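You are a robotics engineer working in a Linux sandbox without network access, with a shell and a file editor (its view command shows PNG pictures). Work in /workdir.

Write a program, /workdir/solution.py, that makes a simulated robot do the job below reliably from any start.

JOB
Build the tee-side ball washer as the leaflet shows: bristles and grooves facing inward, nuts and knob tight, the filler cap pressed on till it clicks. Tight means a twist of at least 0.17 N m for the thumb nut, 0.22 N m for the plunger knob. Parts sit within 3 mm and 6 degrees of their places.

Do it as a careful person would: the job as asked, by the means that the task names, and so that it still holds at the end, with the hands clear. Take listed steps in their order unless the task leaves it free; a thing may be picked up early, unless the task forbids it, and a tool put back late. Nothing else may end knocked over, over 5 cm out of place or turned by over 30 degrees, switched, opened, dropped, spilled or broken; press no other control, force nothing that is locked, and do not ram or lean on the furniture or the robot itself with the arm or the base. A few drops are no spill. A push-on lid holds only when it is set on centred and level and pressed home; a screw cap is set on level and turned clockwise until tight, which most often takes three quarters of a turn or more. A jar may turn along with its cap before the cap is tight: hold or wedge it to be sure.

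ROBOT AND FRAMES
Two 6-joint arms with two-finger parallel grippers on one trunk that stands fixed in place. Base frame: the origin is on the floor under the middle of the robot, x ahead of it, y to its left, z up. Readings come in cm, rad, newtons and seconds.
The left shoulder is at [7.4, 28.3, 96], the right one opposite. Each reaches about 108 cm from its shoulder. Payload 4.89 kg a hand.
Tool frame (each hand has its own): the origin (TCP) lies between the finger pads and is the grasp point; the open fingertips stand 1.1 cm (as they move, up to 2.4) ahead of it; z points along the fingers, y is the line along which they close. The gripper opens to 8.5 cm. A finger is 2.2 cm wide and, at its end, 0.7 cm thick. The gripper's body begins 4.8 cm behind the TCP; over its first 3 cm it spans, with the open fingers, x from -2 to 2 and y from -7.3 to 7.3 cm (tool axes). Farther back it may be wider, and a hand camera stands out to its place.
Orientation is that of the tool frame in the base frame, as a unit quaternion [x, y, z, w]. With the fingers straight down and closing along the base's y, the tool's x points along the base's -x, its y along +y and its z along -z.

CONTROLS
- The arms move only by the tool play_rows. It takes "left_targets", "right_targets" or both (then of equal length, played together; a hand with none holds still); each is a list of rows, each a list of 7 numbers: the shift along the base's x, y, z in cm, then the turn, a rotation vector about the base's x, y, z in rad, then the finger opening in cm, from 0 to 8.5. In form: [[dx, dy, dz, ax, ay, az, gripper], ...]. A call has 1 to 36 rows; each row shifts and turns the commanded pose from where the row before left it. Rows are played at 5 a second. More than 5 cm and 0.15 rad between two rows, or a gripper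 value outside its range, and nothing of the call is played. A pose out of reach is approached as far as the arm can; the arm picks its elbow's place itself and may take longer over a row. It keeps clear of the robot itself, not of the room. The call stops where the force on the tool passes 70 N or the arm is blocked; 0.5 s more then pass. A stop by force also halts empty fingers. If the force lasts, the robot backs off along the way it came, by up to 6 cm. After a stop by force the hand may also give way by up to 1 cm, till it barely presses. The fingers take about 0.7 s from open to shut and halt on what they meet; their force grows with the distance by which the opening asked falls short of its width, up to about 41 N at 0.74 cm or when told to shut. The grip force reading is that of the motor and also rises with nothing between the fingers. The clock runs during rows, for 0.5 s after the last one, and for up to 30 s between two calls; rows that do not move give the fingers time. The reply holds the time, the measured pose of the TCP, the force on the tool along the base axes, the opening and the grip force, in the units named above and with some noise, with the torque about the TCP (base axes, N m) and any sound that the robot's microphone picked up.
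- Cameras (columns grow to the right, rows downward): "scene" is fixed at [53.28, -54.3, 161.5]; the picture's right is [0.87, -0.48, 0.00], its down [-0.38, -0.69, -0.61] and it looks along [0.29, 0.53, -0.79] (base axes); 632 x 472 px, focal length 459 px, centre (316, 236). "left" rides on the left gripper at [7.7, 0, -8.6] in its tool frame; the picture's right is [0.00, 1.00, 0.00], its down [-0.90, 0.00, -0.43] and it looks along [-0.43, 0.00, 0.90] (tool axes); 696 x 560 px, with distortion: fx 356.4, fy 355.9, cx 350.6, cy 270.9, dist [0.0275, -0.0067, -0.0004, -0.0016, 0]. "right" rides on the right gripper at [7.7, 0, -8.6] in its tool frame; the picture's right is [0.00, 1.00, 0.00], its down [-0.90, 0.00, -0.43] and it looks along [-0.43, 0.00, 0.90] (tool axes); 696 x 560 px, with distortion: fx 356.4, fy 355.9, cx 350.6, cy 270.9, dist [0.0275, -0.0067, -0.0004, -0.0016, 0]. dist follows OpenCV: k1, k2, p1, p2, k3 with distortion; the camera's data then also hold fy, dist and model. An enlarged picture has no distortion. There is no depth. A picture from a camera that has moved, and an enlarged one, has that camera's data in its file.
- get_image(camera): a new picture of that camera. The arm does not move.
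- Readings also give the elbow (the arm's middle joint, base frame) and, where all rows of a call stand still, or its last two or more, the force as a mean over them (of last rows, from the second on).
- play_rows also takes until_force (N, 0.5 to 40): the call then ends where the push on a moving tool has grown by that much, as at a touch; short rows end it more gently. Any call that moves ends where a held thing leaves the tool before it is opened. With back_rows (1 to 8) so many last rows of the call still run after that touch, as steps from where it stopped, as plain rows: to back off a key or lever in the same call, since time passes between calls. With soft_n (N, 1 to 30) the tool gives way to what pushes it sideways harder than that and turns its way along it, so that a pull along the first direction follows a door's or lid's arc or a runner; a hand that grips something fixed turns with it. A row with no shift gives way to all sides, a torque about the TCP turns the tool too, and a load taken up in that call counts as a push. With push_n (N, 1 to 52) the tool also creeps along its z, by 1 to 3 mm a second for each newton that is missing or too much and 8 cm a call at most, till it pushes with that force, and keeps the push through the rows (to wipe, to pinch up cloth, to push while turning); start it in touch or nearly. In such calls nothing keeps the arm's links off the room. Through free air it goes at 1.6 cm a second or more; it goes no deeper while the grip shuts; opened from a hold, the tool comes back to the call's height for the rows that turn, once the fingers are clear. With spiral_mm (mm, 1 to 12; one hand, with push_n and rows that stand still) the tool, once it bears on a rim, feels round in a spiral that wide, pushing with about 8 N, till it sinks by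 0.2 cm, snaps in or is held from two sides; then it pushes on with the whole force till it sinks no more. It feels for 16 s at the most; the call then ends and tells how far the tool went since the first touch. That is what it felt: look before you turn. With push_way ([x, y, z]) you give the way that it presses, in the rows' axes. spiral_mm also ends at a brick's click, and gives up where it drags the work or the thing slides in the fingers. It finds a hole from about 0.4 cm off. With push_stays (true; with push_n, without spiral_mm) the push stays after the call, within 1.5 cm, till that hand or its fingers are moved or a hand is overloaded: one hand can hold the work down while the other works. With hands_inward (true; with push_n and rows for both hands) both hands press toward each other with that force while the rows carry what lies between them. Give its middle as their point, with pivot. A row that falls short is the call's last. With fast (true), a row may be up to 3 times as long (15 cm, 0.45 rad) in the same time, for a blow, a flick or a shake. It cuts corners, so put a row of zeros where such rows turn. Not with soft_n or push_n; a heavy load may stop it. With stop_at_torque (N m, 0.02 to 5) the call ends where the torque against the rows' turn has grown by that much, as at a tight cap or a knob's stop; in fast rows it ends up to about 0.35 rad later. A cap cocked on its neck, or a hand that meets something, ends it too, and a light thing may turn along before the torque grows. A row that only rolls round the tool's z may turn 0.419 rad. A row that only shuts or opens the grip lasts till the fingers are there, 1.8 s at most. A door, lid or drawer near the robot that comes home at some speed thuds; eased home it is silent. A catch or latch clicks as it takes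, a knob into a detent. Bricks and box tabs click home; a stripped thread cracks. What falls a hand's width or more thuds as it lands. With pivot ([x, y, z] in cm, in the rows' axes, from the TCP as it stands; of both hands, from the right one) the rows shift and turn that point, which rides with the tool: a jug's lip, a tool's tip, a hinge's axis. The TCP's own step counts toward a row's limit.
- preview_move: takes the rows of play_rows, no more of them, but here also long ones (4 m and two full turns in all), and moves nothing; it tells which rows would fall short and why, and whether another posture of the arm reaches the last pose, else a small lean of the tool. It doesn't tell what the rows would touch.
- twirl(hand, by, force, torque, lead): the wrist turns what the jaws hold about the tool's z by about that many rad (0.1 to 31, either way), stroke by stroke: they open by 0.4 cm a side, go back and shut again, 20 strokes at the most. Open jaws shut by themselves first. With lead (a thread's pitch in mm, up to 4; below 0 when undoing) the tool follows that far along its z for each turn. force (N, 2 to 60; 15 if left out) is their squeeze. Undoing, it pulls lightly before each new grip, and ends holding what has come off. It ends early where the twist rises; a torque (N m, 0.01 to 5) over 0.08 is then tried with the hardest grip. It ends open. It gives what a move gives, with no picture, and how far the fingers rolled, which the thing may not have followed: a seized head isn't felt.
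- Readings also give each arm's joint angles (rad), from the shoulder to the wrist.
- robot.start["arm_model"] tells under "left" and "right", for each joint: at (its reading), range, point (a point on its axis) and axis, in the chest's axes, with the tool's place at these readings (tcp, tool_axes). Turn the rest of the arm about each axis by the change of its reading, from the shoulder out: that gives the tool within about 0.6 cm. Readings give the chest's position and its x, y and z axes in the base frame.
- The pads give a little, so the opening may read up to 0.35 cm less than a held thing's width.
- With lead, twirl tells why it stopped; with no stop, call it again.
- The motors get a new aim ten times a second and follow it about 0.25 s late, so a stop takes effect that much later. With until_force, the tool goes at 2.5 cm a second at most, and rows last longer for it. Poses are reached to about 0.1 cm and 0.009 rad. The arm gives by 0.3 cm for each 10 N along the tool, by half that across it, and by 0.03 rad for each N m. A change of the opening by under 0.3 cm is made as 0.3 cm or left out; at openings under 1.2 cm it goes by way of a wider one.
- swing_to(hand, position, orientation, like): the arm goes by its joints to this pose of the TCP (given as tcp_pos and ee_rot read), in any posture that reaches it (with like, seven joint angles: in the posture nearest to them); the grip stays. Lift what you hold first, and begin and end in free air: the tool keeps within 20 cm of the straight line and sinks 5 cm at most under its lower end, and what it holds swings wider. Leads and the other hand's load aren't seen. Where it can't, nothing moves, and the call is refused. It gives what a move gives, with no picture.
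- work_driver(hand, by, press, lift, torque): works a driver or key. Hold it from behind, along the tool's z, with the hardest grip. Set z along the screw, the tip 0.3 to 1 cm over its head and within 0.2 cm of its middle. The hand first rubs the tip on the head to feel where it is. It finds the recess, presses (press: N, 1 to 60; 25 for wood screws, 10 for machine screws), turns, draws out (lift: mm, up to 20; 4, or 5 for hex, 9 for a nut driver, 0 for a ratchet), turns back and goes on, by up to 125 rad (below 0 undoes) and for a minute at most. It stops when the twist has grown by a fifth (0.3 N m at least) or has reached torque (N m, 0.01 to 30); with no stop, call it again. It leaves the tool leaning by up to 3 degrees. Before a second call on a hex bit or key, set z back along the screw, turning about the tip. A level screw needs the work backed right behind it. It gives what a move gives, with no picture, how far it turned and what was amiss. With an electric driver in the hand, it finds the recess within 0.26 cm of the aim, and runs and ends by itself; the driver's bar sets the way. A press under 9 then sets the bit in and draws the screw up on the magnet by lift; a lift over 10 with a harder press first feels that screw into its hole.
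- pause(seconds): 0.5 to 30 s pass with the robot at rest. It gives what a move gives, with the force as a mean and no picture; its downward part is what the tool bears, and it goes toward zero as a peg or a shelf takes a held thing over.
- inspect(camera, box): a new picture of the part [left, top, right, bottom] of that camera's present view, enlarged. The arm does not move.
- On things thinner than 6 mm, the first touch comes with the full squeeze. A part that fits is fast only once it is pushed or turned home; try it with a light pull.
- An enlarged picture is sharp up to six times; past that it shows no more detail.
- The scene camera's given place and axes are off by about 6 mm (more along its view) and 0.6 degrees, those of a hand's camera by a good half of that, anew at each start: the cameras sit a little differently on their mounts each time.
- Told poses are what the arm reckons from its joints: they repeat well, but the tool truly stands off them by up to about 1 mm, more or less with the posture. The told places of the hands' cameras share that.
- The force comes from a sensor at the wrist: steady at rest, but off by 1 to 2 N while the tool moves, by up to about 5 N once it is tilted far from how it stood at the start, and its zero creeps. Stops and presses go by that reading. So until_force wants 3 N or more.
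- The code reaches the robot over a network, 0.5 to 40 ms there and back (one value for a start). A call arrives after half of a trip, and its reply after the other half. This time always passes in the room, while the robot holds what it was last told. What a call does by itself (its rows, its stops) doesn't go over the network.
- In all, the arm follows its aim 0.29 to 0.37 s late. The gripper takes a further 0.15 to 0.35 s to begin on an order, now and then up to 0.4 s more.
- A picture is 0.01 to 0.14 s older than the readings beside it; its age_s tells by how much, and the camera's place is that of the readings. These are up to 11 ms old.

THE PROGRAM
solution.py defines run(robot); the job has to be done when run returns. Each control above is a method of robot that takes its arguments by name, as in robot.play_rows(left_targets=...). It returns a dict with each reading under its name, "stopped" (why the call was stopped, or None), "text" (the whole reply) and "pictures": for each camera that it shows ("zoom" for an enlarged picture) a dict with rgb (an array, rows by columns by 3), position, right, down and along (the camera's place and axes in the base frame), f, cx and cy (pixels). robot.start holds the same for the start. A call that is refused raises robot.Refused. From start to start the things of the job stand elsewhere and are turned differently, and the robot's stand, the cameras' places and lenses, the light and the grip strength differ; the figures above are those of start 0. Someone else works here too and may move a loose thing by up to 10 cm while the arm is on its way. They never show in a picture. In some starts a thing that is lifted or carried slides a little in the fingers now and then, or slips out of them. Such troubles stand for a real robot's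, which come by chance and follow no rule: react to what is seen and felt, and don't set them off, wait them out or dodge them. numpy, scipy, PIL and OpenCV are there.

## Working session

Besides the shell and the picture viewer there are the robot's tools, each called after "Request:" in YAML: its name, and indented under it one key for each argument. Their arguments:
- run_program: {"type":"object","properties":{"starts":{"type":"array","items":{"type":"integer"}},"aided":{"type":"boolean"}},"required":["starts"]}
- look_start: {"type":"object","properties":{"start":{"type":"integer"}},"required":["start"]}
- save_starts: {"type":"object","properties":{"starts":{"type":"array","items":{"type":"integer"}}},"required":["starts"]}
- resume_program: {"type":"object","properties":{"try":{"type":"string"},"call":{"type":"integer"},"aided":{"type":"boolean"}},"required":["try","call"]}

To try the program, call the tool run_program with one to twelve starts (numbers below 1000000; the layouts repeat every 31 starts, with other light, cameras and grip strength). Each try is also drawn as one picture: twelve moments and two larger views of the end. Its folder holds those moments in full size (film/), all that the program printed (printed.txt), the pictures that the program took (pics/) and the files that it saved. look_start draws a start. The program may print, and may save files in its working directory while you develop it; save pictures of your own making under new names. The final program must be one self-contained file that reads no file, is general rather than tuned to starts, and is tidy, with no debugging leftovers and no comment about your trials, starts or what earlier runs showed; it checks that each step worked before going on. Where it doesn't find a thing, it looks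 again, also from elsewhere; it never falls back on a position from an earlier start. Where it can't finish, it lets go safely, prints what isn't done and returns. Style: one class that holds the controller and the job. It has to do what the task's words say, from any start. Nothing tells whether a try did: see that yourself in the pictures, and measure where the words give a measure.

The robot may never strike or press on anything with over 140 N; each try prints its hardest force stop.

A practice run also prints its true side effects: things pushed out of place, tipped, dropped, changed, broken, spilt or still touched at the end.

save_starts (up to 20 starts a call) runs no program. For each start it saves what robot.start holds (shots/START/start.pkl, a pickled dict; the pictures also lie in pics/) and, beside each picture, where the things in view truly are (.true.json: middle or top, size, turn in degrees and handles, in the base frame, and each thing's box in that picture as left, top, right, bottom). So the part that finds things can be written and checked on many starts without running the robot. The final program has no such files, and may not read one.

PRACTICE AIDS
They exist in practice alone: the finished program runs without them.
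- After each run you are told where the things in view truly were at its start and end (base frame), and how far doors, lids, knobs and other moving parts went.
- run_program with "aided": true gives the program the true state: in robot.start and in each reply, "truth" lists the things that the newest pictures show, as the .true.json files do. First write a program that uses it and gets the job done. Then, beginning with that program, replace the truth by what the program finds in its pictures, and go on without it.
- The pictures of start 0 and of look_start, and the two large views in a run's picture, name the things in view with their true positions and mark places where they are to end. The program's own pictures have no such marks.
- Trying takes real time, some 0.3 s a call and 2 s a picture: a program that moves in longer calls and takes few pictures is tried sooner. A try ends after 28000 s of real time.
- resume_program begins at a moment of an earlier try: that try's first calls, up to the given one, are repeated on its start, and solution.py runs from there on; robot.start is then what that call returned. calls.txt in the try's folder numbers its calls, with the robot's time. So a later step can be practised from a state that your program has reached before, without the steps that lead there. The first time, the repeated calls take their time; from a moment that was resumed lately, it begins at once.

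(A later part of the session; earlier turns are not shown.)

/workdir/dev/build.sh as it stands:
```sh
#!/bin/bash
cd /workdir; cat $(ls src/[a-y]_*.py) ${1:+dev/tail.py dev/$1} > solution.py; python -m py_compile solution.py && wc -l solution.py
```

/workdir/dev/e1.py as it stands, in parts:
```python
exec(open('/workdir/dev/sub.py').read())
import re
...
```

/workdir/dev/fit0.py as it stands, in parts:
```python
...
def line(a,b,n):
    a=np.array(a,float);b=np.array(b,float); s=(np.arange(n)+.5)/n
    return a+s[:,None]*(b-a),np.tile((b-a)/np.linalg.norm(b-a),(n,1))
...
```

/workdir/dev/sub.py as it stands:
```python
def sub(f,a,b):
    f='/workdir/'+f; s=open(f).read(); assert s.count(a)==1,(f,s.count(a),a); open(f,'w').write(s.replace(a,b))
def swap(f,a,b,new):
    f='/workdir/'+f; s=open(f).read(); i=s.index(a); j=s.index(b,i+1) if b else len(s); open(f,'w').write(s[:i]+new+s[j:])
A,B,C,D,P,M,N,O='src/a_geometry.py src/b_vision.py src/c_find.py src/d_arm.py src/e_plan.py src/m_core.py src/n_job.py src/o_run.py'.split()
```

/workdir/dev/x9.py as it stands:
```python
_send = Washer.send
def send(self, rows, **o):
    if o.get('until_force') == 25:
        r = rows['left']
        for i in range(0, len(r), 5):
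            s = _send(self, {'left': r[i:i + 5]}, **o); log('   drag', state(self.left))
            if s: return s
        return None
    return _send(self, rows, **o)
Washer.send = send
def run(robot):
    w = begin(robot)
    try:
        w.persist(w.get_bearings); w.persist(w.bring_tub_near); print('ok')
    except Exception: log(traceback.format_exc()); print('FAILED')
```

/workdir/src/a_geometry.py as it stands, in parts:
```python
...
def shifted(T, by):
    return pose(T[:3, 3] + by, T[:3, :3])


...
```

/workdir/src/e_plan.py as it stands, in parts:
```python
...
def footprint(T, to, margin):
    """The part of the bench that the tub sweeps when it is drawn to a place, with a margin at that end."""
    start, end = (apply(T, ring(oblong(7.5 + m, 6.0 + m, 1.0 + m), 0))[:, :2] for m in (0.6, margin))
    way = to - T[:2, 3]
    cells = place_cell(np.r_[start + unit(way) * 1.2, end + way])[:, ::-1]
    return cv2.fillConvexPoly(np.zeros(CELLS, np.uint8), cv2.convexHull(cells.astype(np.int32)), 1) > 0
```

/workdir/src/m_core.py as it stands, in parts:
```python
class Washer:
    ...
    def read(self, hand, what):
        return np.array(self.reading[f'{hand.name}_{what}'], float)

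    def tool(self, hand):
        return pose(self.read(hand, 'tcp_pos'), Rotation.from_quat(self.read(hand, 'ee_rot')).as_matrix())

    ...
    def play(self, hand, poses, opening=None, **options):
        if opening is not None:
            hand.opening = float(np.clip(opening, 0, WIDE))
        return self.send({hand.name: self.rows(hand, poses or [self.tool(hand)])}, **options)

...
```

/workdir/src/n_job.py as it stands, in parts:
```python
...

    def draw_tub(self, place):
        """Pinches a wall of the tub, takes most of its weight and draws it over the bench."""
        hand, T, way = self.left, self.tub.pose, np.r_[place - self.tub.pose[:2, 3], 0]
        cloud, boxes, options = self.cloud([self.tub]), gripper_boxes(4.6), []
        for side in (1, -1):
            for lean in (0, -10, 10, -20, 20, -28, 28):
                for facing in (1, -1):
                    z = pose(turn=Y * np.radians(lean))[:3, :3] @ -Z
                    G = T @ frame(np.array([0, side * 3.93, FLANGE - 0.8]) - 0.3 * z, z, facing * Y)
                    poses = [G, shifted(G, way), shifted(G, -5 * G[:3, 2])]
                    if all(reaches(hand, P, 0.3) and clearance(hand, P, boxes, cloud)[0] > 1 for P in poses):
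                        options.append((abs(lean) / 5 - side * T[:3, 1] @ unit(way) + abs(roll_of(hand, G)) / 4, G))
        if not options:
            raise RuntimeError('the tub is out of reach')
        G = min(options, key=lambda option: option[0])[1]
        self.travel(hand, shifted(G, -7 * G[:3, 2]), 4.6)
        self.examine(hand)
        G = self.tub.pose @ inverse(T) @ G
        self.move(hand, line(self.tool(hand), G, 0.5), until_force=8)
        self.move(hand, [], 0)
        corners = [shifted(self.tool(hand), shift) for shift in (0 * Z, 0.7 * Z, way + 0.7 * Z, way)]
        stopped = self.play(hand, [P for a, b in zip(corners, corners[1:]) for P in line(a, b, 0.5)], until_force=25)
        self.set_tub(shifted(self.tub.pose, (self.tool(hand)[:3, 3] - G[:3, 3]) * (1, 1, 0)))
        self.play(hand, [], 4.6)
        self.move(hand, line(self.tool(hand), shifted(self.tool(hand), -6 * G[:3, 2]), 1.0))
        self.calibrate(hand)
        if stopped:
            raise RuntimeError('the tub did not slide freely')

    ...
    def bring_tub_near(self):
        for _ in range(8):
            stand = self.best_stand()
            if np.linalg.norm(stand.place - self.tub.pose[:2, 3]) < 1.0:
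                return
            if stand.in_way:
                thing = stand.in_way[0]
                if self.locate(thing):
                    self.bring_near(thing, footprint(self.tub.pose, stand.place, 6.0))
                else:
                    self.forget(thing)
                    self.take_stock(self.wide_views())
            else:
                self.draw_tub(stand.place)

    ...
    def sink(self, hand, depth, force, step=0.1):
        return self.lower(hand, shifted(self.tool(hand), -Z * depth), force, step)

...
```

Request:
run_program:
  starts: [7,22,23,26]
  aided: true

```text
start 7: the program ran to its end; ended at 155 s after 70 calls; force stops 0; side effects: none; picture: runs/029_start7/film.png
truly, at the start (base frame, cm): washer tub middle [73.7, 13.2, 81.5], turned 78.0 degrees; brush strip middle [88.8, 46.7, 80.4], turned -114.0 degrees; brush strip middle [86.7, 42.2, 80.4], turned -114.0 degrees; brush strip middle [84.7, 37.6, 80.4], turned -114.0 degrees; brush strip middle [82.6, 33.1, 80.4], turned -114.0 degrees; guide rail middle [82.2, 50.8, 80.4], turned -114.0 degrees; guide rail middle [80.4, 46.7, 80.4], turned -114.0 degrees; ball paddle middle [76.6, 38.5, 82.8], turned -114.0 degrees; lid gasket middle [90.0, 16.1, 74.2], turned -100.0 degrees; washer cover middle [65.6, -3.9, 75.6], turned -172.0 degrees; splash bumper middle [69.3, -15.2, 75.4], turned -21.0 degrees; thumb nut middle [84.0, -34.8, 74.5], turned -98.0 degrees; thumb nut middle [93.0, -13.0, 75.0], turned -30.0 degrees; thumb nut middle [99.0, -24.2, 74.5], turned 101.0 degrees; thumb nut middle [80.5, -19.0, 75.5], turned -39.0 degrees; plunger knob middle [70.7, -34.0, 76.0], turned -61.0 degrees
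truly, at the end (base frame, cm): washer tub middle [68.9, 7.5, 81.5], turned 96.0 degrees; brush strip middle [88.8, 46.7, 80.4], turned -114.0 degrees; brush strip middle [86.7, 42.2, 80.4], turned -114.0 degrees; brush strip middle [84.7, 37.6, 80.4], turned -114.0 degrees; brush strip middle [82.6, 33.1, 80.4], turned -114.0 degrees; guide rail middle [82.2, 50.8, 80.4], turned -114.0 degrees; guide rail middle [80.4, 46.7, 80.4], turned -114.0 degrees; ball paddle middle [76.6, 38.5, 82.8], turned -114.0 degrees; lid gasket middle [90.0, 16.1, 74.2], turned -100.0 degrees; washer cover middle [72.1, 65.5, 75.6], turned -142.0 degrees; splash bumper middle [69.3, -15.2, 75.4], turned -21.0 degrees; thumb nut middle [84.0, -34.8, 74.5], turned -98.0 degrees; thumb nut middle [93.0, -13.0, 75.0], turned -30.0 degrees; thumb nut middle [99.0, -24.2, 74.5], turned 101.0 degrees; thumb nut middle [80.5, -19.0, 75.5], turned -39.0 degrees; plunger knob middle [70.7, -34.0, 76.0], turned -61.0 degrees
ok

start 22: the program ran to its end; ended at 209 s after 91 calls; force stops 0; side effects: none; picture: runs/029_start22/film.png
truly, at the start (base frame, cm): washer tub middle [86.7, 0.8, 81.5], turned 155.0 degrees; brush strip middle [83.3, 33.2, 80.4], turned -114.0 degrees; brush strip middle [81.3, 28.7, 80.4], turned -114.0 degrees; brush strip middle [79.3, 24.1, 80.4], turned -114.0 degrees; brush strip middle [77.2, 19.5, 80.4], turned -114.0 degrees; guide rail middle [76.8, 37.3, 80.4], turned -114.0 degrees; guide rail middle [74.9, 33.2, 80.4], turned -114.0 degrees; ball paddle middle [71.2, 25.0, 82.8], turned -114.0 degrees; lid gasket middle [95.7, -17.9, 75.4], turned 31.0 degrees; washer cover middle [79.7, -19.5, 75.6], turned -88.0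 degrees; splash bumper middle [89.6, -48.7, 74.4], turned -153.0 degrees; thumb nut middle [64.8, -32.0, 74.5], turned 174.0 degrees; thumb nut middle [72.6, -7.6, 74.5], turned -49.0 degrees; thumb nut middle [72.8, -31.7, 75.5], turned 18.0 degrees; thumb nut middle [69.7, -18.9, 74.5], turned 61.0 degrees; plunger knob middle [79.1, -52.1, 76.0], turned -2.0 degrees
truly, at the end (base frame, cm): washer tub middle [75.0, 1.0, 81.5], turned 125.0 degrees; brush strip middle [83.3, 33.2, 80.4], turned -114.0 degrees; brush strip middle [81.3, 28.7, 80.4], turned -114.0 degrees; brush strip middle [79.3, 24.1, 80.4], turned -114.0 degrees; brush strip middle [77.2, 19.5, 80.4], turned -114.0 degrees; guide rail middle [76.8, 37.3, 80.4], turned -114.0 degrees; guide rail middle [74.9, 33.2, 80.4], turned -114.0 degrees; ball paddle middle [71.2, 25.0, 82.8], turned -114.0 degrees; lid gasket middle [95.7, -17.9, 75.4], turned 31.0 degrees; washer cover middle [79.7, -19.5, 75.6], turned -88.0 degrees; splash bumper middle [89.6, -48.7, 74.4], turned -153.0 degrees; thumb nut middle [64.8, -32.0, 74.5], turned 174.0 degrees; thumb nut middle [86.4, 16.0, 74.5], turned 172.0 degrees; thumb nut middle [72.8, -31.7, 75.5], turned 18.0 degrees; thumb nut middle [69.7, -18.9, 74.5], turned 61.0 degrees; plunger knob middle [79.1, -52.1, 76.0], turned -2.0 degrees
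ok

start 23: the program ran to its end; ended at 157 s after 73 calls; force stops 0; side effects: none; picture: runs/029_start23/film.png
truly, at the start (base frame, cm): washer tub middle [89.8, 5.4, 81.5], turned 54.0 degrees; brush strip middle [91.1, 35.1, 80.4], turned -130.0 degrees; brush strip middle [87.9, 31.2, 80.4], turned -130.0 degrees; brush strip middle [84.7, 27.4, 80.4], turned -130.0 degrees; brush strip middle [81.5, 23.5, 80.4], turned -130.0 degrees; guide rail middle [85.8, 40.8, 80.4], turned -130.0 degrees; guide rail middle [82.9, 37.3, 80.4], turned -130.0 degrees; ball paddle middle [77.2, 30.4, 82.8], turned -130.0 degrees; lid gasket middle [86.2, -14.4, 75.4], turned -86.0 degrees; washer cover middle [68.7, -0.6, 75.6], turned -114.0 degrees; splash bumper middle [73.1, -14.6, 74.4], turned -122.0 degrees; thumb nut middle [75.1, -45.8, 74.5], turned 171.0 degrees; thumb nut middle [70.0, -43.2, 74.5], turned 111.0 degrees; thumb nut middle [83.2, -43.6, 74.5], turned -73.0 degrees; thumb nut middle [81.2, -33.5, 75.5], turned 121.0 degrees; plunger knob middle [95.8, -37.6, 76.0], turned 102.0 degrees
truly, at the end (base frame, cm): washer tub middle [73.3, 4.3, 81.5], turned 72.0 degrees; brush strip middle [91.1, 35.1, 80.4], turned -130.0 degrees; brush strip middle [87.9, 31.2, 80.4], turned -130.0 degrees; brush strip middle [84.7, 27.4, 80.4], turned -130.0 degrees; brush strip middle [81.5, 23.5, 80.4], turned -130.0 degrees; guide rail middle [85.8, 40.8, 80.4], turned -130.0 degrees; guide rail middle [82.9, 37.3, 80.4], turned -130.0 degrees; ball paddle middle [77.2, 30.4, 82.8], turned -130.0 degrees; lid gasket middle [86.2, -14.4, 75.4], turned -86.0 degrees; splash bumper middle [73.1, -14.6, 74.4], turned -122.0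 degrees; thumb nut middle [75.1, -45.8, 74.5], turned 171.0 degrees; thumb nut middle [70.0, -43.2, 74.5], turned 111.0 degrees; thumb nut middle [83.2, -43.6, 74.5], turned -73.0 degrees; thumb nut middle [81.2, -33.5, 75.5], turned 121.0 degrees; plunger knob middle [95.8, -37.6, 76.0], turned 102.0 degrees; gasket rest middle [86.1, -14.4, 74.6], turned -86.0 degrees
ok

start 26: the program ran to its end; ended at 151 s after 74 calls; force stops 0; side effects: none; picture: runs/029_start26/film.png
truly, at the start (base frame, cm): washer tub middle [85.7, 10.8, 81.5], turned 3.0 degrees; brush strip middle [84.6, 37.3, 80.4], turned -90.0 degrees; brush strip middle [84.6, 32.3, 80.4], turned -90.0 degrees; brush strip middle [84.6, 27.3, 80.4], turned -90.0 degrees; brush strip middle [84.6, 22.3, 80.4], turned -90.0 degrees; guide rail middle [77.0, 38.4, 80.4], turned -90.0 degrees; guide rail middle [77.0, 33.9, 80.4], turned -90.0 degrees; ball paddle middle [76.9, 24.9, 82.8], turned -90.0 degrees; lid gasket middle [90.3, -5.8, 74.9], turned -25.0 degrees; washer cover middle [69.2, -12.1, 75.6], turned -169.0 degrees; splash bumper middle [64.6, -23.2, 75.2], turned -171.0 degrees; thumb nut middle [72.0, 4.0, 74.5], turned -141.0 degrees; thumb nut middle [60.9, -30.3, 74.5], turned 123.0 degrees; thumb nut middle [86.7, -34.4, 75.5], turned 5.0 degrees; thumb nut middle [97.6, -20.6, 74.5], turned -94.0 degrees; plunger knob middle [101.2, -34.4, 76.0], turned 64.0 degrees
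truly, at the end (base frame, cm): washer tub middle [70.5, 5.0, 81.5], turned -13.0 degrees; brush strip middle [84.6, 37.3, 80.4], turned -90.0 degrees; brush strip middle [84.6, 32.3, 80.4], turned -90.0 degrees; brush strip middle [84.6, 27.3, 80.4], turned -90.0 degrees; brush strip middle [84.6, 22.3, 80.4], turned -90.0 degrees; guide rail middle [77.0, 38.4, 80.4], turned -90.0 degrees; guide rail middle [77.0, 33.9, 80.4], turned -90.0 degrees; ball paddle middle [76.9, 24.9, 82.8], turned -90.0 degrees; lid gasket middle [90.3, -5.8, 74.9], turned -25.0 degrees; washer cover middle [69.2, -12.1, 75.6], turned -169.0 degrees; splash bumper middle [64.6, -23.2, 75.2], turned -171.0 degrees; thumb nut middle [67.2, 25.7, 74.5], turned -142.0 degrees; thumb nut middle [60.9, -30.3, 74.5], turned 123.0 degrees; thumb nut middle [86.7, -34.4, 75.5], turned 5.0 degrees; thumb nut middle [97.6, -20.6, 74.5], turned -94.0 degrees; plunger knob middle [101.2, -34.4, 76.0], turned 64.0 degrees
ok
```

```bash
cd /workdir; for s in 7 22 23 26; do echo $s; grep -h "drag \|stand " runs/029_start$s/log.txt | sed -E 's/^\[([0-9]+) [0-9]+s\/[0-9]+\] +/\1 /' | cut -c1-130; done
```

```text
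7
32 stand [73.574 13.207] -> [69.  6.] ['cover'] cost 4.7 0.0s
49 stand [73.574 13.207] -> [69.  6.] [] cost 3.2 0.0s
54 drag [69.1, 12.98, 85.75] F [0.0, 5.2, -6.6] T [-0.01, 0.02, 0.34] op 3.08 gf 21.0 
55 drag [67.82, 10.98, 85.84] F [-1.6, 5.2, -5.5] T [0.05, 0.03, 0.32] op 3.16 gf 20.8 
56 drag [66.56, 8.96, 85.79] F [-2.0, 5.4, -5.3] T [-0.08, 0.04, 0.32] op 3.31 gf 20.5 
57 drag [65.28, 6.86, 85.87] F [0.6, 2.4, -10.6] T [-0.1, 0.24, 0.22] op 3.35 gf 20.9 
58 drag [65.2, 6.85, 85.75] F [-8.1, 5.1, 1.6] T [0.06, 0.09, 0.2] op 3.35 gf 20.9 
70 stand [68.787  7.493] -> [68.787  7.493] [] cost 0.0 0.0s
22
32 stand [86.628  0.711] -> [75.  3.] [] cost 7.0 0.1s
37 drag [83.46, -2.72, 85.7] F [6.5, -3.0, -5.8] T [0.21, 0.03, -0.49] op 3.04 gf 33.6 
38 drag [81.09, -2.28, 85.96] F [7.2, -5.0, -1.8] T [0.26, 0.08, -0.51] op 3.14 gf 33.2 
39 drag [78.65, -1.9, 86.01] F [5.5, -7.4, -2.0] T [0.27, 0.05, -0.47] op 3.23 gf 33.5 
40 drag [76.39, -1.23, 86.11] F [9.5, -2.5, -0.6] T [0.1, 0.04, -0.28] op 3.2 gf 33.7 
41 drag [74.21, -0.6, 86.73] F [14.0, 1.2, 9.1] T [0.23, -0.16, -0.23] op 3.17 gf 33.8 
42 drag [73.82, -0.52, 86.41] F [14.8, -0.7, 11.9] T [0.39, 0.41, -0.2] op 3.17 gf 33.8 
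54 stand [76.067  0.858] -> [75.   1.5] ['nut'] cost 6.5 0.0s
73 stand [76.067  0.858] -> [75.   1.5] [] cost 5.0 0.0s
78 drag [71.97, -0.94, 85.66] F [2.8, -2.6, -10.8] T [-0.02, 0.17, -0.28] op 3.07 gf 33.5 
79 drag [71.89, -1.12, 85.47] F [-0.2, -6.2, -1.6] T [0.21, 0.04, -0.25] op 3.07 gf 34.1 
91 stand [74.934  1.032] -> [74.934  1.032] [] cost 2.4 0.0s
23
32 stand [89.707  5.39 ] -> [72.  3.] ['cover'] cost 5.4 0.0s
49 stand [89.707  5.39 ] -> [72.  3.] [] cost 3.9 0.0s
54 drag [85.23, 7.48, 85.57] F [2.3, 2.1, -9.0] T [-0.01, 0.06, 0.27] op 3.08 gf 25.5 
55 drag [82.75, 7.17, 85.78] F [3.3, 1.3, -10.0] T [0.0, 0.06, 0.33] op 3.13 gf 26.2 
56 drag [80.39, 6.8, 85.96] F [3.4, 2.0, -8.3] T [-0.05, 0.0, 0.37] op 3.13 gf 26.1 
57 drag [77.91, 6.47, 86.0] F [4.4, 1.4, -8.7] T [-0.14, -0.13, 0.39] op 3.2 gf 25.7 
58 drag [75.52, 6.15, 86.13] F [4.5, 2.1, -7.4] T [-0.14, -0.19, 0.38] op 3.29 gf 25.9 
59 drag [73.13, 5.7, 86.19] F [6.7, -0.1, -5.2] T [0.07, -0.03, 0.16] op 3.29 gf 25.6 
60 drag [70.69, 5.46, 86.27] F [5.8, 4.0, -2.8] T [0.08, 0.04, 0.23] op 3.31 gf 25.9 
61 drag [69.41, 5.26, 86.28] F [6.5, 4.4, 10.7] T [0.04, 0.01, 0.44] op 3.31 gf 26.2 
73 stand [73.244  4.314] -> [73.244  4.314] [] cost 2.5 0.0s
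26
32 stand [85.644 10.8  ] -> [69.  6.] ['nut'] cost 5.4 0.0s
50 stand [85.644 10.8  ] -> [69.  6.] [] cost 3.9 0.0s
55 drag [84.68, 6.35, 85.67] F [5.4, -0.5, -5.2] T [0.1, 0.01, -0.39] op 2.92 gf 27.7 
56 drag [82.38, 5.66, 85.95] F [7.1, -0.5, -0.7] T [0.13, -0.12, -0.38] op 2.97 gf 27.9 
57 drag [80.18, 5.13, 86.28] F [9.6, 2.7, 4.7] T [0.27, -0.28, -0.41] op 2.97 gf 27.5 
58 drag [77.79, 4.59, 86.53] F [8.9, 8.2, 9.6] T [0.21, -0.28, -0.24] op 2.97 gf 27.5 
59 drag [75.39, 3.7, 86.41] F [10.0, 3.2, 8.3] T [0.26, -0.2, -0.35] op 2.97 gf 28.0 
60 drag [72.91, 2.91, 86.35] F [9.8, 2.9, 4.9] T [0.07, -0.08, -0.29] op 2.97 gf 27.9 
61 drag [70.52, 2.25, 86.26] F [7.9, 3.8, 4.1] T [0.14, -0.14, -0.32] op 2.97 gf 27.9 
62 drag [69.67, 1.94, 86.21] F [10.1, 3.5, 14.5] T [0.2, -0.01, -0.28] op 2.97 gf 28.0 
74 stand [70.415  5.09 ] -> [70.415  5.09 ] [] cost 0.0 0.0s
```

```bash
cd /workdir && cat > /tmp/e.py <<'E'
exec(open('/workdir/dev/sub.py').read())
sub(N,"""        corners = [shifted(self.tool(hand), shift) for shift in (0 * Z, 0.7 * Z, way + 0.7 * Z, way)]
        stopped = self.play(hand, [P for a, b in zip(corners, corners[1:]) for P in line(a, b, 0.5)], until_force=25)
""","""        start, lifted, over = (shifted(self.tool(hand), shift) for shift in (0 * Z, 2.5 * Z, way + 2.5 * Z))
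        stopped = self.play(hand, line(start, lifted, 0.4)) or self.play(hand, line(lifted, over, 0.5), until_force=15)
        self.sink(hand, (self.tool(hand) - start)[2, 3], 13, 0.2)
""")
sub(N,'"""Pinches a wall of the tub, takes most of its weight and draws it over the bench."""','"""Pinches a wall of the tub and carries it low over the bench."""')
sub(N,"poses = [G, shifted(G, way), shifted(G, -5 * G[:3, 2])]","poses = [G, shifted(G, way), shifted(G, 2.5 * Z), shifted(G, -5 * G[:3, 2])]")
sub(N,"'the tub did not slide freely'","'the tub did not come along freely'")
sub(N,"def draw_tub(","def carry_tub(")
sub(N,"self.draw_tub(","self.carry_tub(")
sub(P,"when it is drawn to a place","when it is carried to a place")
sub('dev/x9.py',"o.get('until_force') == 25","o.get('until_force') in (15, 13)")
E
python /tmp/e.py; dev/build.sh x9.py
```

```text
2208 solution.py
```

Request:
run_program:
  starts: [7,22,26,25]
  aided: true

```text
start 7: the program ran to its end; ended at 158 s after 72 calls; force stops 0; side effects: none; picture: runs/030_start7/film.png
truly, at the start (base frame, cm): washer tub middle [73.7, 13.2, 81.5], turned 78.0 degrees; brush strip middle [88.8, 46.7, 80.4], turned -114.0 degrees; brush strip middle [86.7, 42.2, 80.4], turned -114.0 degrees; brush strip middle [84.7, 37.6, 80.4], turned -114.0 degrees; brush strip middle [82.6, 33.1, 80.4], turned -114.0 degrees; guide rail middle [82.2, 50.8, 80.4], turned -114.0 degrees; guide rail middle [80.4, 46.7, 80.4], turned -114.0 degrees; ball paddle middle [76.6, 38.5, 82.8], turned -114.0 degrees; lid gasket middle [90.0, 16.1, 74.2], turned -100.0 degrees; washer cover middle [65.6, -3.9, 75.6], turned -172.0 degrees; splash bumper middle [69.3, -15.2, 75.4], turned -21.0 degrees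; thumb nut middle [84.0, -34.8, 74.5], turned -98.0 degrees; thumb nut middle [93.0, -13.0, 75.0], turned -30.0 degrees; thumb nut middle [99.0, -24.2, 74.5], turned 101.0 degrees; thumb nut middle [80.5, -19.0, 75.5], turned -39.0 degrees; plunger knob middle [70.7, -34.0, 76.0], turned -61.0 degrees
truly, at the end (base frame, cm): washer tub middle [66.4, 8.0, 81.5], turned 93.0 degrees; brush strip middle [88.8, 46.7, 80.4], turned -114.0 degrees; brush strip middle [86.7, 42.2, 80.4], turned -114.0 degrees; brush strip middle [84.7, 37.6, 80.4], turned -114.0 degrees; brush strip middle [82.6, 33.1, 80.4], turned -114.0 degrees; guide rail middle [82.2, 50.8, 80.4], turned -114.0 degrees; guide rail middle [80.4, 46.7, 80.4], turned -114.0 degrees; ball paddle middle [76.6, 38.5, 82.8], turned -114.0 degrees; lid gasket middle [90.0, 16.1, 74.2], turned -100.0 degrees; washer cover middle [72.1, 65.5, 75.6], turned -142.0 degrees; splash bumper middle [69.3, -15.2, 75.4], turned -21.0 degrees; thumb nut middle [84.0, -34.8, 74.5], turned -98.0 degrees; thumb nut middle [93.0, -13.0, 75.0], turned -30.0 degrees; thumb nut middle [99.0, -24.2, 74.5], turned 101.0 degrees; thumb nut middle [80.5, -19.0, 75.5], turned -39.0 degrees; plunger knob middle [70.7, -34.0, 76.0], turned -61.0 degrees
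ok

start 22: the program ran to its end; ended at 340 s after 171 calls; force stops 0; side effects: none; picture: runs/030_start22/film.png
truly, at the start (base frame, cm): washer tub middle [86.7, 0.8, 81.5], turned 155.0 degrees; brush strip middle [83.3, 33.2, 80.4], turned -114.0 degrees; brush strip middle [81.3, 28.7, 80.4], turned -114.0 degrees; brush strip middle [79.3, 24.1, 80.4], turned -114.0 degrees; brush strip middle [77.2, 19.5, 80.4], turned -114.0 degrees; guide rail middle [76.8, 37.3, 80.4], turned -114.0 degrees; guide rail middle [74.9, 33.2, 80.4], turned -114.0 degrees; ball paddle middle [71.2, 25.0, 82.8], turned -114.0 degrees; lid gasket middle [95.7, -17.9, 75.4], turned 31.0 degrees; washer cover middle [79.7, -19.5, 75.6], turned -88.0 degrees; splash bumper middle [89.6, -48.7, 74.4], turned -153.0 degrees; thumb nut middle [64.8, -32.0, 74.5], turned 174.0 degrees; thumb nut middle [72.6, -7.6, 74.5], turned -49.0 degrees; thumb nut middle [72.8, -31.7, 75.5], turned 18.0 degrees; thumb nut middle [69.7, -18.9, 74.5], turned 61.0 degrees; plunger knob middle [79.1, -52.1, 76.0], turned -2.0 degrees
truly, at the end (base frame, cm): washer tub middle [74.3, -1.3, 81.5], turned 166.0 degrees; brush strip middle [83.3, 33.2, 80.4], turned -114.0 degrees; brush strip middle [81.3, 28.7, 80.4], turned -114.0 degrees; brush strip middle [79.3, 24.1, 80.4], turned -114.0 degrees; brush strip middle [77.2, 19.5, 80.4], turned -114.0 degrees; guide rail middle [76.8, 37.3, 80.4], turned -114.0 degrees; guide rail middle [74.9, 33.2, 80.4], turned -114.0 degrees; ball paddle middle [71.2, 25.0, 82.8], turned -114.0 degrees; lid gasket middle [95.7, -17.9, 75.4], turned 31.0 degrees; washer cover middle [79.7, -19.5, 75.6], turned -88.0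 degrees; splash bumper middle [89.6, -48.7, 74.4], turned -153.0 degrees; thumb nut middle [64.8, -32.0, 74.5], turned 174.0 degrees; thumb nut middle [70.4, -12.7, 74.5], turned -79.0 degrees; thumb nut middle [72.8, -31.7, 75.5], turned 18.0 degrees; thumb nut middle [69.7, -18.9, 74.5], turned 61.0 degrees; plunger knob middle [79.1, -52.1, 76.0], turned -2.0 degrees
Trouble: the tub did not come along freely
ok

start 26: the program ran to its end; ended at 150 s after 75 calls; force stops 0; side effects: none; picture: runs/030_start26/film.png
truly, at the start (base frame, cm): washer tub middle [85.7, 10.8, 81.5], turned 3.0 degrees; brush strip middle [84.6, 37.3, 80.4], turned -90.0 degrees; brush strip middle [84.6, 32.3, 80.4], turned -90.0 degrees; brush strip middle [84.6, 27.3, 80.4], turned -90.0 degrees; brush strip middle [84.6, 22.3, 80.4], turned -90.0 degrees; guide rail middle [77.0, 38.4, 80.4], turned -90.0 degrees; guide rail middle [77.0, 33.9, 80.4], turned -90.0 degrees; ball paddle middle [76.9, 24.9, 82.8], turned -90.0 degrees; lid gasket middle [90.3, -5.8, 74.9], turned -25.0 degrees; washer cover middle [69.2, -12.1, 75.6], turned -169.0 degrees; splash bumper middle [64.6, -23.2, 75.2], turned -171.0 degrees; thumb nut middle [72.0, 4.0, 74.5], turned -141.0 degrees; thumb nut middle [60.9, -30.3, 74.5], turned 123.0 degrees; thumb nut middle [86.7, -34.4, 75.5], turned 5.0 degrees; thumb nut middle [97.6, -20.6, 74.5], turned -94.0 degrees; plunger knob middle [101.2, -34.4, 76.0], turned 64.0 degrees
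truly, at the end (base frame, cm): washer tub middle [70.4, 3.9, 81.5], turned -14.0 degrees; brush strip middle [84.6, 37.3, 80.4], turned -90.0 degrees; brush strip middle [84.6, 32.3, 80.4], turned -90.0 degrees; brush strip middle [84.6, 27.3, 80.4], turned -90.0 degrees; brush strip middle [84.6, 22.3, 80.4], turned -90.0 degrees; guide rail middle [77.0, 38.4, 80.4], turned -90.0 degrees; guide rail middle [77.0, 33.9, 80.4], turned -90.0 degrees; ball paddle middle [76.9, 24.9, 82.8], turned -90.0 degrees; lid gasket middle [90.3, -5.8, 74.9], turned -25.0 degrees; washer cover middle [69.2, -12.1, 75.6], turned -169.0 degrees; splash bumper middle [64.6, -23.2, 75.2], turned -171.0 degrees; thumb nut middle [67.3, 24.0, 74.5], turned -142.0 degrees; thumb nut middle [60.9, -30.3, 74.5], turned 123.0 degrees; thumb nut middle [86.7, -34.4, 75.5], turned 5.0 degrees; thumb nut middle [97.6, -20.6, 74.5], turned -94.0 degrees; plunger knob middle [101.2, -34.4, 76.0], turned 64.0 degrees
ok

start 25: the program ran to its end; ended at 305 s after 149 calls; force stops 0; side effects: none; picture: runs/030_start25/film.png
truly, at the start (base frame, cm): washer tub middle [95.3, 13.3, 81.5], turned -6.0 degrees; brush strip middle [80.5, 41.0, 80.4], turned -105.0 degrees; brush strip middle [79.2, 36.1, 80.4], turned -105.0 degrees; brush strip middle [78.0, 31.3, 80.4], turned -105.0 degrees; brush strip middle [76.7, 26.5, 80.4], turned -105.0 degrees; guide rail middle [73.4, 43.9, 80.4], turned -105.0 degrees; guide rail middle [72.2, 39.5, 80.4], turned -105.0 degrees; ball paddle middle [69.9, 30.8, 82.8], turned -105.0 degrees; lid gasket middle [96.5, -11.0, 74.9], turned -76.0 degrees; washer cover middle [73.4, 13.3, 75.6], turned -18.0 degrees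; splash bumper middle [67.4, -11.7, 74.4], turned 114.0 degrees; thumb nut middle [72.6, -18.7, 74.5], turned 16.0 degrees; thumb nut middle [70.1, -0.3, 74.5], turned -6.0 degrees; thumb nut middle [72.3, -47.5, 74.5], turned 45.0 degrees; thumb nut middle [84.8, -47.4, 74.5], turned -158.0 degrees; plunger knob middle [80.4, -26.4, 77.0], turned -49.0 degrees
truly, at the end (base frame, cm): washer tub middle [71.1, 2.1, 81.5], turned -8.0 degrees; brush strip middle [80.5, 41.0, 80.4], turned -105.0 degrees; brush strip middle [79.2, 36.1, 80.4], turned -105.0 degrees; brush strip middle [78.0, 31.3, 80.4], turned -105.0 degrees; brush strip middle [76.7, 26.5, 80.4], turned -105.0 degrees; guide rail middle [73.4, 43.9, 80.4], turned -105.0 degrees; guide rail middle [72.2, 39.5, 80.4], turned -105.0 degrees; ball paddle middle [69.9, 30.8, 82.8], turned -105.0 degrees; lid gasket middle [96.5, -11.0, 74.9], turned -76.0 degrees; washer cover middle [89.6, 56.1, 75.6], turned 13.0 degrees; splash bumper middle [67.4, -11.7, 74.4], turned 114.0 degrees; thumb nut middle [72.6, -18.7, 74.5], turned 16.0 degrees; thumb nut middle [67.2, 20.9, 74.5], turned 53.0 degrees; thumb nut middle [72.3, -47.5, 74.5], turned 45.0 degrees; thumb nut middle [84.8, -47.4, 74.5], turned -158.0 degrees; filler cap middle [76.2, -36.6, 75.6], turned 102.0 degrees
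Trouble: the tub did not come along freely
ok
```

```bash
cd /workdir; for s in 7 22 26 25; do echo $s; grep -h "drag \|stand \|calibrate\|heard" runs/030_start$s/log.txt | sed -E 's/^\[([0-9]+) [0-9]+s\/[0-9]+\] +/\1 /' | cut -c1-130 | tail -n +2; done
```

```text
7
28 calibrate left [73.58 13.21 74.  ] yaw 77.8 tilt 0.0 [-0.232 -0.    -0.031] [-0.156 -1.467 -2.   ]
32 stand [73.58  13.207] -> [69.  6.] ['cover'] cost 4.7 0.0s
50 stand [73.58  13.207] -> [69.  6.] [] cost 3.2 0.0s
56 drag [68.57, 12.3, 88.27] F [-1.5, 5.7, -2.0] T [0.1, 0.02, 0.22] op 3.16 gf 20.5 
57 drag [67.3, 10.26, 88.23] F [-1.3, 5.0, -3.1] T [-0.1, -0.08, 0.25] op 3.16 gf 20.4 
58 drag [66.08, 8.16, 88.09] F [1.0, 3.2, -7.3] T [-0.08, -0.06, 0.28] op 3.16 gf 20.4 
59 drag [65.37, 7.01, 88.04] F [1.0, 4.2, -8.1] T [-0.12, 0.06, 0.27] op 3.16 gf 21.4 
60 drag [65.33, 7.05, 88.1] F [0.6, 2.8, -8.2] T [-0.03, -0.01, 0.21] op 3.16 gf 20.8 stopped in row 5  TOUCH 
72 calibrate left [66.31  8.03 74.  ] yaw 93.6 tilt 0.0 [-0.287  0.043 -0.065] [ 1.247 -0.156 -1.083]
72 stand [66.306  8.033] -> [66.306  8.033] [] cost 0.0 0.0s
22
28 calibrate left [86.61  0.72 74.  ] yaw 155.0 tilt 0.0 [-0.127 -0.273  0.118] [-6.541  0.071 -2.167]
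32 stand [86.614  0.716] -> [75.  3.] [] cost 7.0 0.0s
38 drag [82.72, -2.66, 88.4] F [4.9, -4.8, -3.0] T [0.02, 0.0, -0.22] op 3.17 gf 34.0 
39 drag [81.13, -2.26, 88.38] F [1.7, 0.0, -11.7] T [-0.02, 0.26, -0.1] op 3.17 gf 33.6 stopped in row 5  TOUCH 
40 drag [81.17, -2.37, 88.34] F [2.9, -1.7, -10.9] T [0.06, 0.18, -0.17] op 3.17 gf 33.5 stopped in row 5  TOUCH 
52 calibrate left [82.99 -1.9  74.  ] yaw 150.7 tilt 0.0 [-0.217 -0.242  0.096] [-5.71   3.639 -3.298]
70 stand [82.935 -1.927] -> [76.5  4.5] [] cost 9.9 0.1s
76 drag [83.34, 3.24, 88.21] F [5.8, -0.5, -3.8] T [-0.11, 0.0, 0.18] op 3.04 gf 34.1 
77 drag [81.62, 4.96, 88.25] F [6.1, -0.4, -2.4] T [-0.09, 0.13, 0.22] op 3.04 gf 34.3 
78 drag [79.82, 6.57, 88.04] F [3.7, -1.1, -6.8] T [-0.07, 0.14, 0.25] op 3.04 gf 34.2 
79 drag [78.42, 7.94, 87.97] F [3.0, -2.5, -7.8] T [0.04, 0.11, 0.23] op 3.04 gf 33.8 
80 drag [78.78, 8.08, 87.67] F [1.6, -1.5, -11.4] T [0.18, -0.06, 0.19] op 3.0 gf 33.8 stopped in row 5  TOUCH 
92 calibrate left [78.89  6.06 74.  ] yaw 167.2 tilt 0.0 [-0.195 -0.167  0.073] [-3.118  2.917 -1.816]
92 stand [78.892  6.065] -> [75.   1.5] ['nut'] cost 6.9 0.0s
111 stand [78.892  6.065] -> [75.   1.5] [] cost 5.4 0.0s
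117 drag [76.52, 0.29, 87.85] F [2.1, 1.6, -11.6] T [-0.03, 0.16, -0.15] op 3.17 gf 33.9 
118 drag [74.91, -1.6, 87.78] F [2.7, 0.3, -11.3] T [0.0, 0.17, -0.18] op 3.17 gf 33.7 
119 drag [74.27, -2.34, 87.78] F [2.6, 1.4, -11.0] T [-0.03, 0.16, -0.19] op 3.17 gf 34.1 
120 drag [74.35, -2.49, 87.64] F [2.2, -1.0, -10.4] T [-0.28, 0.01, -0.15] op 3.17 gf 33.6 stopped in row 5  TOUCH 
132 calibrate left [75.3  -0.53 74.  ] yaw 164.9 tilt 0.0 [-0.222 -0.198  0.106] [-4.028  3.84  -0.924]
132 stand [75.299 -0.527] -> [75.   1.5] [] cost 5.0 0.0s
138 drag [76.02, 5.28, 87.78] F [0.9, -1.8, -11.7] T [0.05, 0.03, 0.14] op 3.04 gf 34.0 
139 drag [76.2, 5.3, 87.7] F [2.2, -0.5, -10.8] T [0.03, -0.04, 0.12] op 3.04 gf 33.8 stopped in row 5  TOUCH 
151 calibrate left [76.01  4.39 74.  ] yaw 165.6 tilt 0.0 [-0.237 -0.192  0.09 ] [-3.632  3.603  0.853]
151 stand [76.008  4.389] -> [75.   1.5] [] cost 5.1 0.0s
157 drag [74.48, -1.45, 87.85] F [0.7, 1.8, -12.4] T [0.0, -0.07, -0.01] op 3.17 gf 33.9 
158 drag [74.15, -2.25, 87.88] F [0.2, 1.5, -11.8] T [-0.05, 0.04, -0.04] op 3.17 gf 33.6 
159 drag [74.14, -2.38, 87.82] F [-1.0, -0.5, -9.1] T [-0.09, 0.18, -0.12] op 3.17 gf 33.5 stopped in row 5  TOUCH 
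171 calibrate left [74.28 -1.32 74.  ] yaw 165.9 tilt 0.0 [-0.253 -0.204  0.1  ] [-4.467  4.762 -0.097]
171 stand [74.278 -1.319] -> [74.278 -1.319] [] cost 2.5 0.0s
26
28 calibrate left [85.64 10.78 74.  ] yaw 2.6 tilt 0.0 [-0.066 -0.044 -0.844] [-5.012  3.967 -2.61 ]
32 stand [85.645 10.778] -> [69.  6.] ['nut'] cost 5.4 0.0s
50 stand [85.645 10.778] -> [69.  6.] [] cost 3.9 0.0s
56 drag [83.58, 6.03, 88.39] F [4.6, -2.3, -2.6] T [-0.02, -0.14, -0.24] op 3.05 gf 27.7 
57 drag [81.15, 5.37, 88.28] F [3.4, -1.5, -4.5] T [0.11, -0.05, -0.21] op 3.05 gf 27.8 
58 drag [78.74, 4.74, 88.15] F [3.5, -0.2, -6.9] T [0.14, 0.02, -0.25] op 3.05 gf 27.8 
59 drag [76.26, 4.04, 88.08] F [2.8, -0.2, -7.8] T [0.07, -0.1, -0.24] op 3.05 gf 28.0 
60 drag [73.9, 3.32, 88.05] F [3.5, -0.4, -7.5] T [0.07, 0.1, -0.25] op 3.05 gf 27.8 
61 drag [71.55, 2.6, 87.97] F [3.7, 0.6, -8.0] T [-0.11, 0.0, -0.26] op 3.0 gf 27.6 
62 drag [69.04, 1.89, 87.9] F [3.0, -0.3, -9.3] T [0.05, -0.07, -0.26] op 3.0 gf 27.9 
63 drag [69.26, 1.62, 87.63] F [2.1, 0.6, -9.7] T [-0.15, -0.02, -0.2] op 3.0 gf 28.1 stopped in row 5  TOUCH 
75 calibrate left [70.36  3.97 74.  ] yaw -14.1 tilt 0.0 [-0.198  0.104 -0.821] [ 1.389  9.096 -2.365]
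75 stand [70.357  3.973] -> [70.357  3.973] [] cost 0.0 0.0s
25
28 calibrate left [95.23 13.31 74.  ] yaw -5.9 tilt 0.0 [ 0.054 -0.338  0.447] [-1.076 -4.532  1.317]
32 stand [95.232 13.315] -> [72.  3.] ['cover', 'nut'] cost 7.5 0.0s
47 stand [95.232 13.315] -> [72.  3.] ['nut'] cost 6.0 0.0s
64 stand [95.232 13.315] -> [72.  3.] [] cost 4.5 0.0s
70 drag [93.24, 16.3, 88.08] F [2.7, 1.9, -5.7] T [-0.11, -0.07, 0.11] op 3.15 gf 27.9 
71 drag [90.96, 15.32, 88.06] F [3.1, 1.3, -5.8] T [-0.03, -0.01, 0.12] op 3.15 gf 27.8 
72 drag [90.02, 14.84, 87.95] F [-4.1, -0.4, -9.6] T [-0.24, -0.15, -0.21] op 3.15 gf 27.6 stopped in row 4  TOUCH 
73 drag [90.06, 15.0, 87.87] F [-2.6, 0.8, -9.1] T [0.15, -0.15, -0.04] op 3.15 gf 27.9 stopped in row 5  TOUCH 
85 calibrate left [90.17 14.39 74.  ] yaw -6.7 tilt 0.0 [ 0.118 -0.292  0.451] [ 0.302 -5.949 -1.563]
102 stand [90.149 14.351] -> [72.  3.] [] cost 4.2 0.0s
108 drag [88.57, 17.06, 88.32] F [2.4, 1.9, -6.7] T [-0.12, 0.12, 0.02] op 3.15 gf 27.9 
109 drag [86.46, 15.77, 88.43] F [2.3, 2.6, -4.3] T [-0.14, -0.12, 0.11] op 3.15 gf 27.9 
110 drag [84.37, 14.5, 88.46] F [2.4, 1.9, -3.8] T [-0.14, 0.07, 0.07] op 3.11 gf 27.6 
111 drag [82.24, 13.17, 88.5] F [3.2, 2.0, -3.5] T [-0.19, 0.13, 0.07] op 3.11 gf 27.1 
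112 drag [80.16, 11.96, 88.5] F [2.6, 2.1, -2.2] T [-0.2, -0.01, 0.1] op 3.11 gf 27.8 
113 drag [78.01, 10.62, 88.49] F [2.7, 2.0, -3.8] T [-0.13, 0.0, 0.1] op 3.11 gf 28.2 
114 drag [76.0, 9.25, 88.48] F [2.8, 3.3, -1.9] T [-0.18, 0.11, 0.11] op 3.11 gf 27.4 
115 drag [73.84, 7.98, 88.47] F [3.4, 1.8, -3.1] T [-0.11, 0.0, 0.11] op 3.11 gf 28.4 
116 drag [72.64, 7.19, 88.5] F [3.1, 2.6, -3.1] T [-0.12, 0.15, 0.06] op 3.11 gf 27.8 
117 drag [72.52, 7.21, 88.49] F [-0.5, 0.9, -7.9] T [0.0, -0.12, 0.09] op 3.11 gf 27.6 stopped in row 5  TOUCH 
129 calibrate left [72.68  7.47 74.  ] yaw -6.2 tilt 0.0 [ 0.062 -0.234  0.441] [ 2.774 -3.092 -4.184]
129 stand [72.685  7.469] -> [70.5  4.5] [] cost 2.8 0.0s
135 drag [70.91, 1.77, 87.93] F [3.6, 2.5, -10.3] T [-0.03, 0.17, -0.22] op 3.04 gf 28.0 
136 drag [70.03, 0.66, 87.89] F [1.7, 1.3, -11.1] T [0.01, 0.14, -0.19] op 3.04 gf 27.5 
137 drag [70.17, 0.46, 87.76] F [2.5, -1.0, -10.3] T [-0.2, -0.03, -0.16] op 3.04 gf 27.4 stopped in row 5  TOUCH 
149 calibrate left [71.11  2.06 74.  ] yaw -8.3 tilt 0.0 [ 0.097 -0.302  0.463] [ 0.194 -5.464 -0.467]
149 stand [71.111  2.063] -> [71.111  2.063] [] cost 0.0 0.0s
```

```bash
cd /workdir && wc -l src/*.py && cat dev/build.sh && grep -n "carry_tub\|bring_tub_near" src/*.py dev/*.py
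```

```text
   328 src/a_geometry.py
   156 src/b_vision.py
   332 src/c_find.py
   126 src/d_arm.py
   208 src/e_plan.py
   375 src/m_core.py
   432 src/n_job.py
    98 src/o_run.py
  2055 total
#!/bin/bash
cd /workdir; cat $(ls src/[a-y]_*.py) ${1:+dev/tail.py dev/$1} > solution.py; python -m py_compile solution.py && wc -l solution.py
src/n_job.py:170:    def carry_tub(self, place):
src/n_job.py:216:    def bring_tub_near(self):
src/n_job.py:229:                self.carry_tub(stand.place)
src/o_run.py:78:            self.persist(self.bring_tub_near)
dev/tail.py:101:wrap('bring_tub_near', after=lambda s, r, t: save_state('near'))
dev/tail.py:104:for _n in ('fit_part', 'get_bearings', 'bring_tub_near', 'recover'):
dev/x2.py:5:        w.bring_tub_near(); save_state('near')
dev/x6.py:18:        w.persist(w.get_bearings); w.persist(w.bring_tub_near)
dev/x9.py:14:        w.persist(w.get_bearings); w.persist(w.bring_tub_near); print('ok')
```

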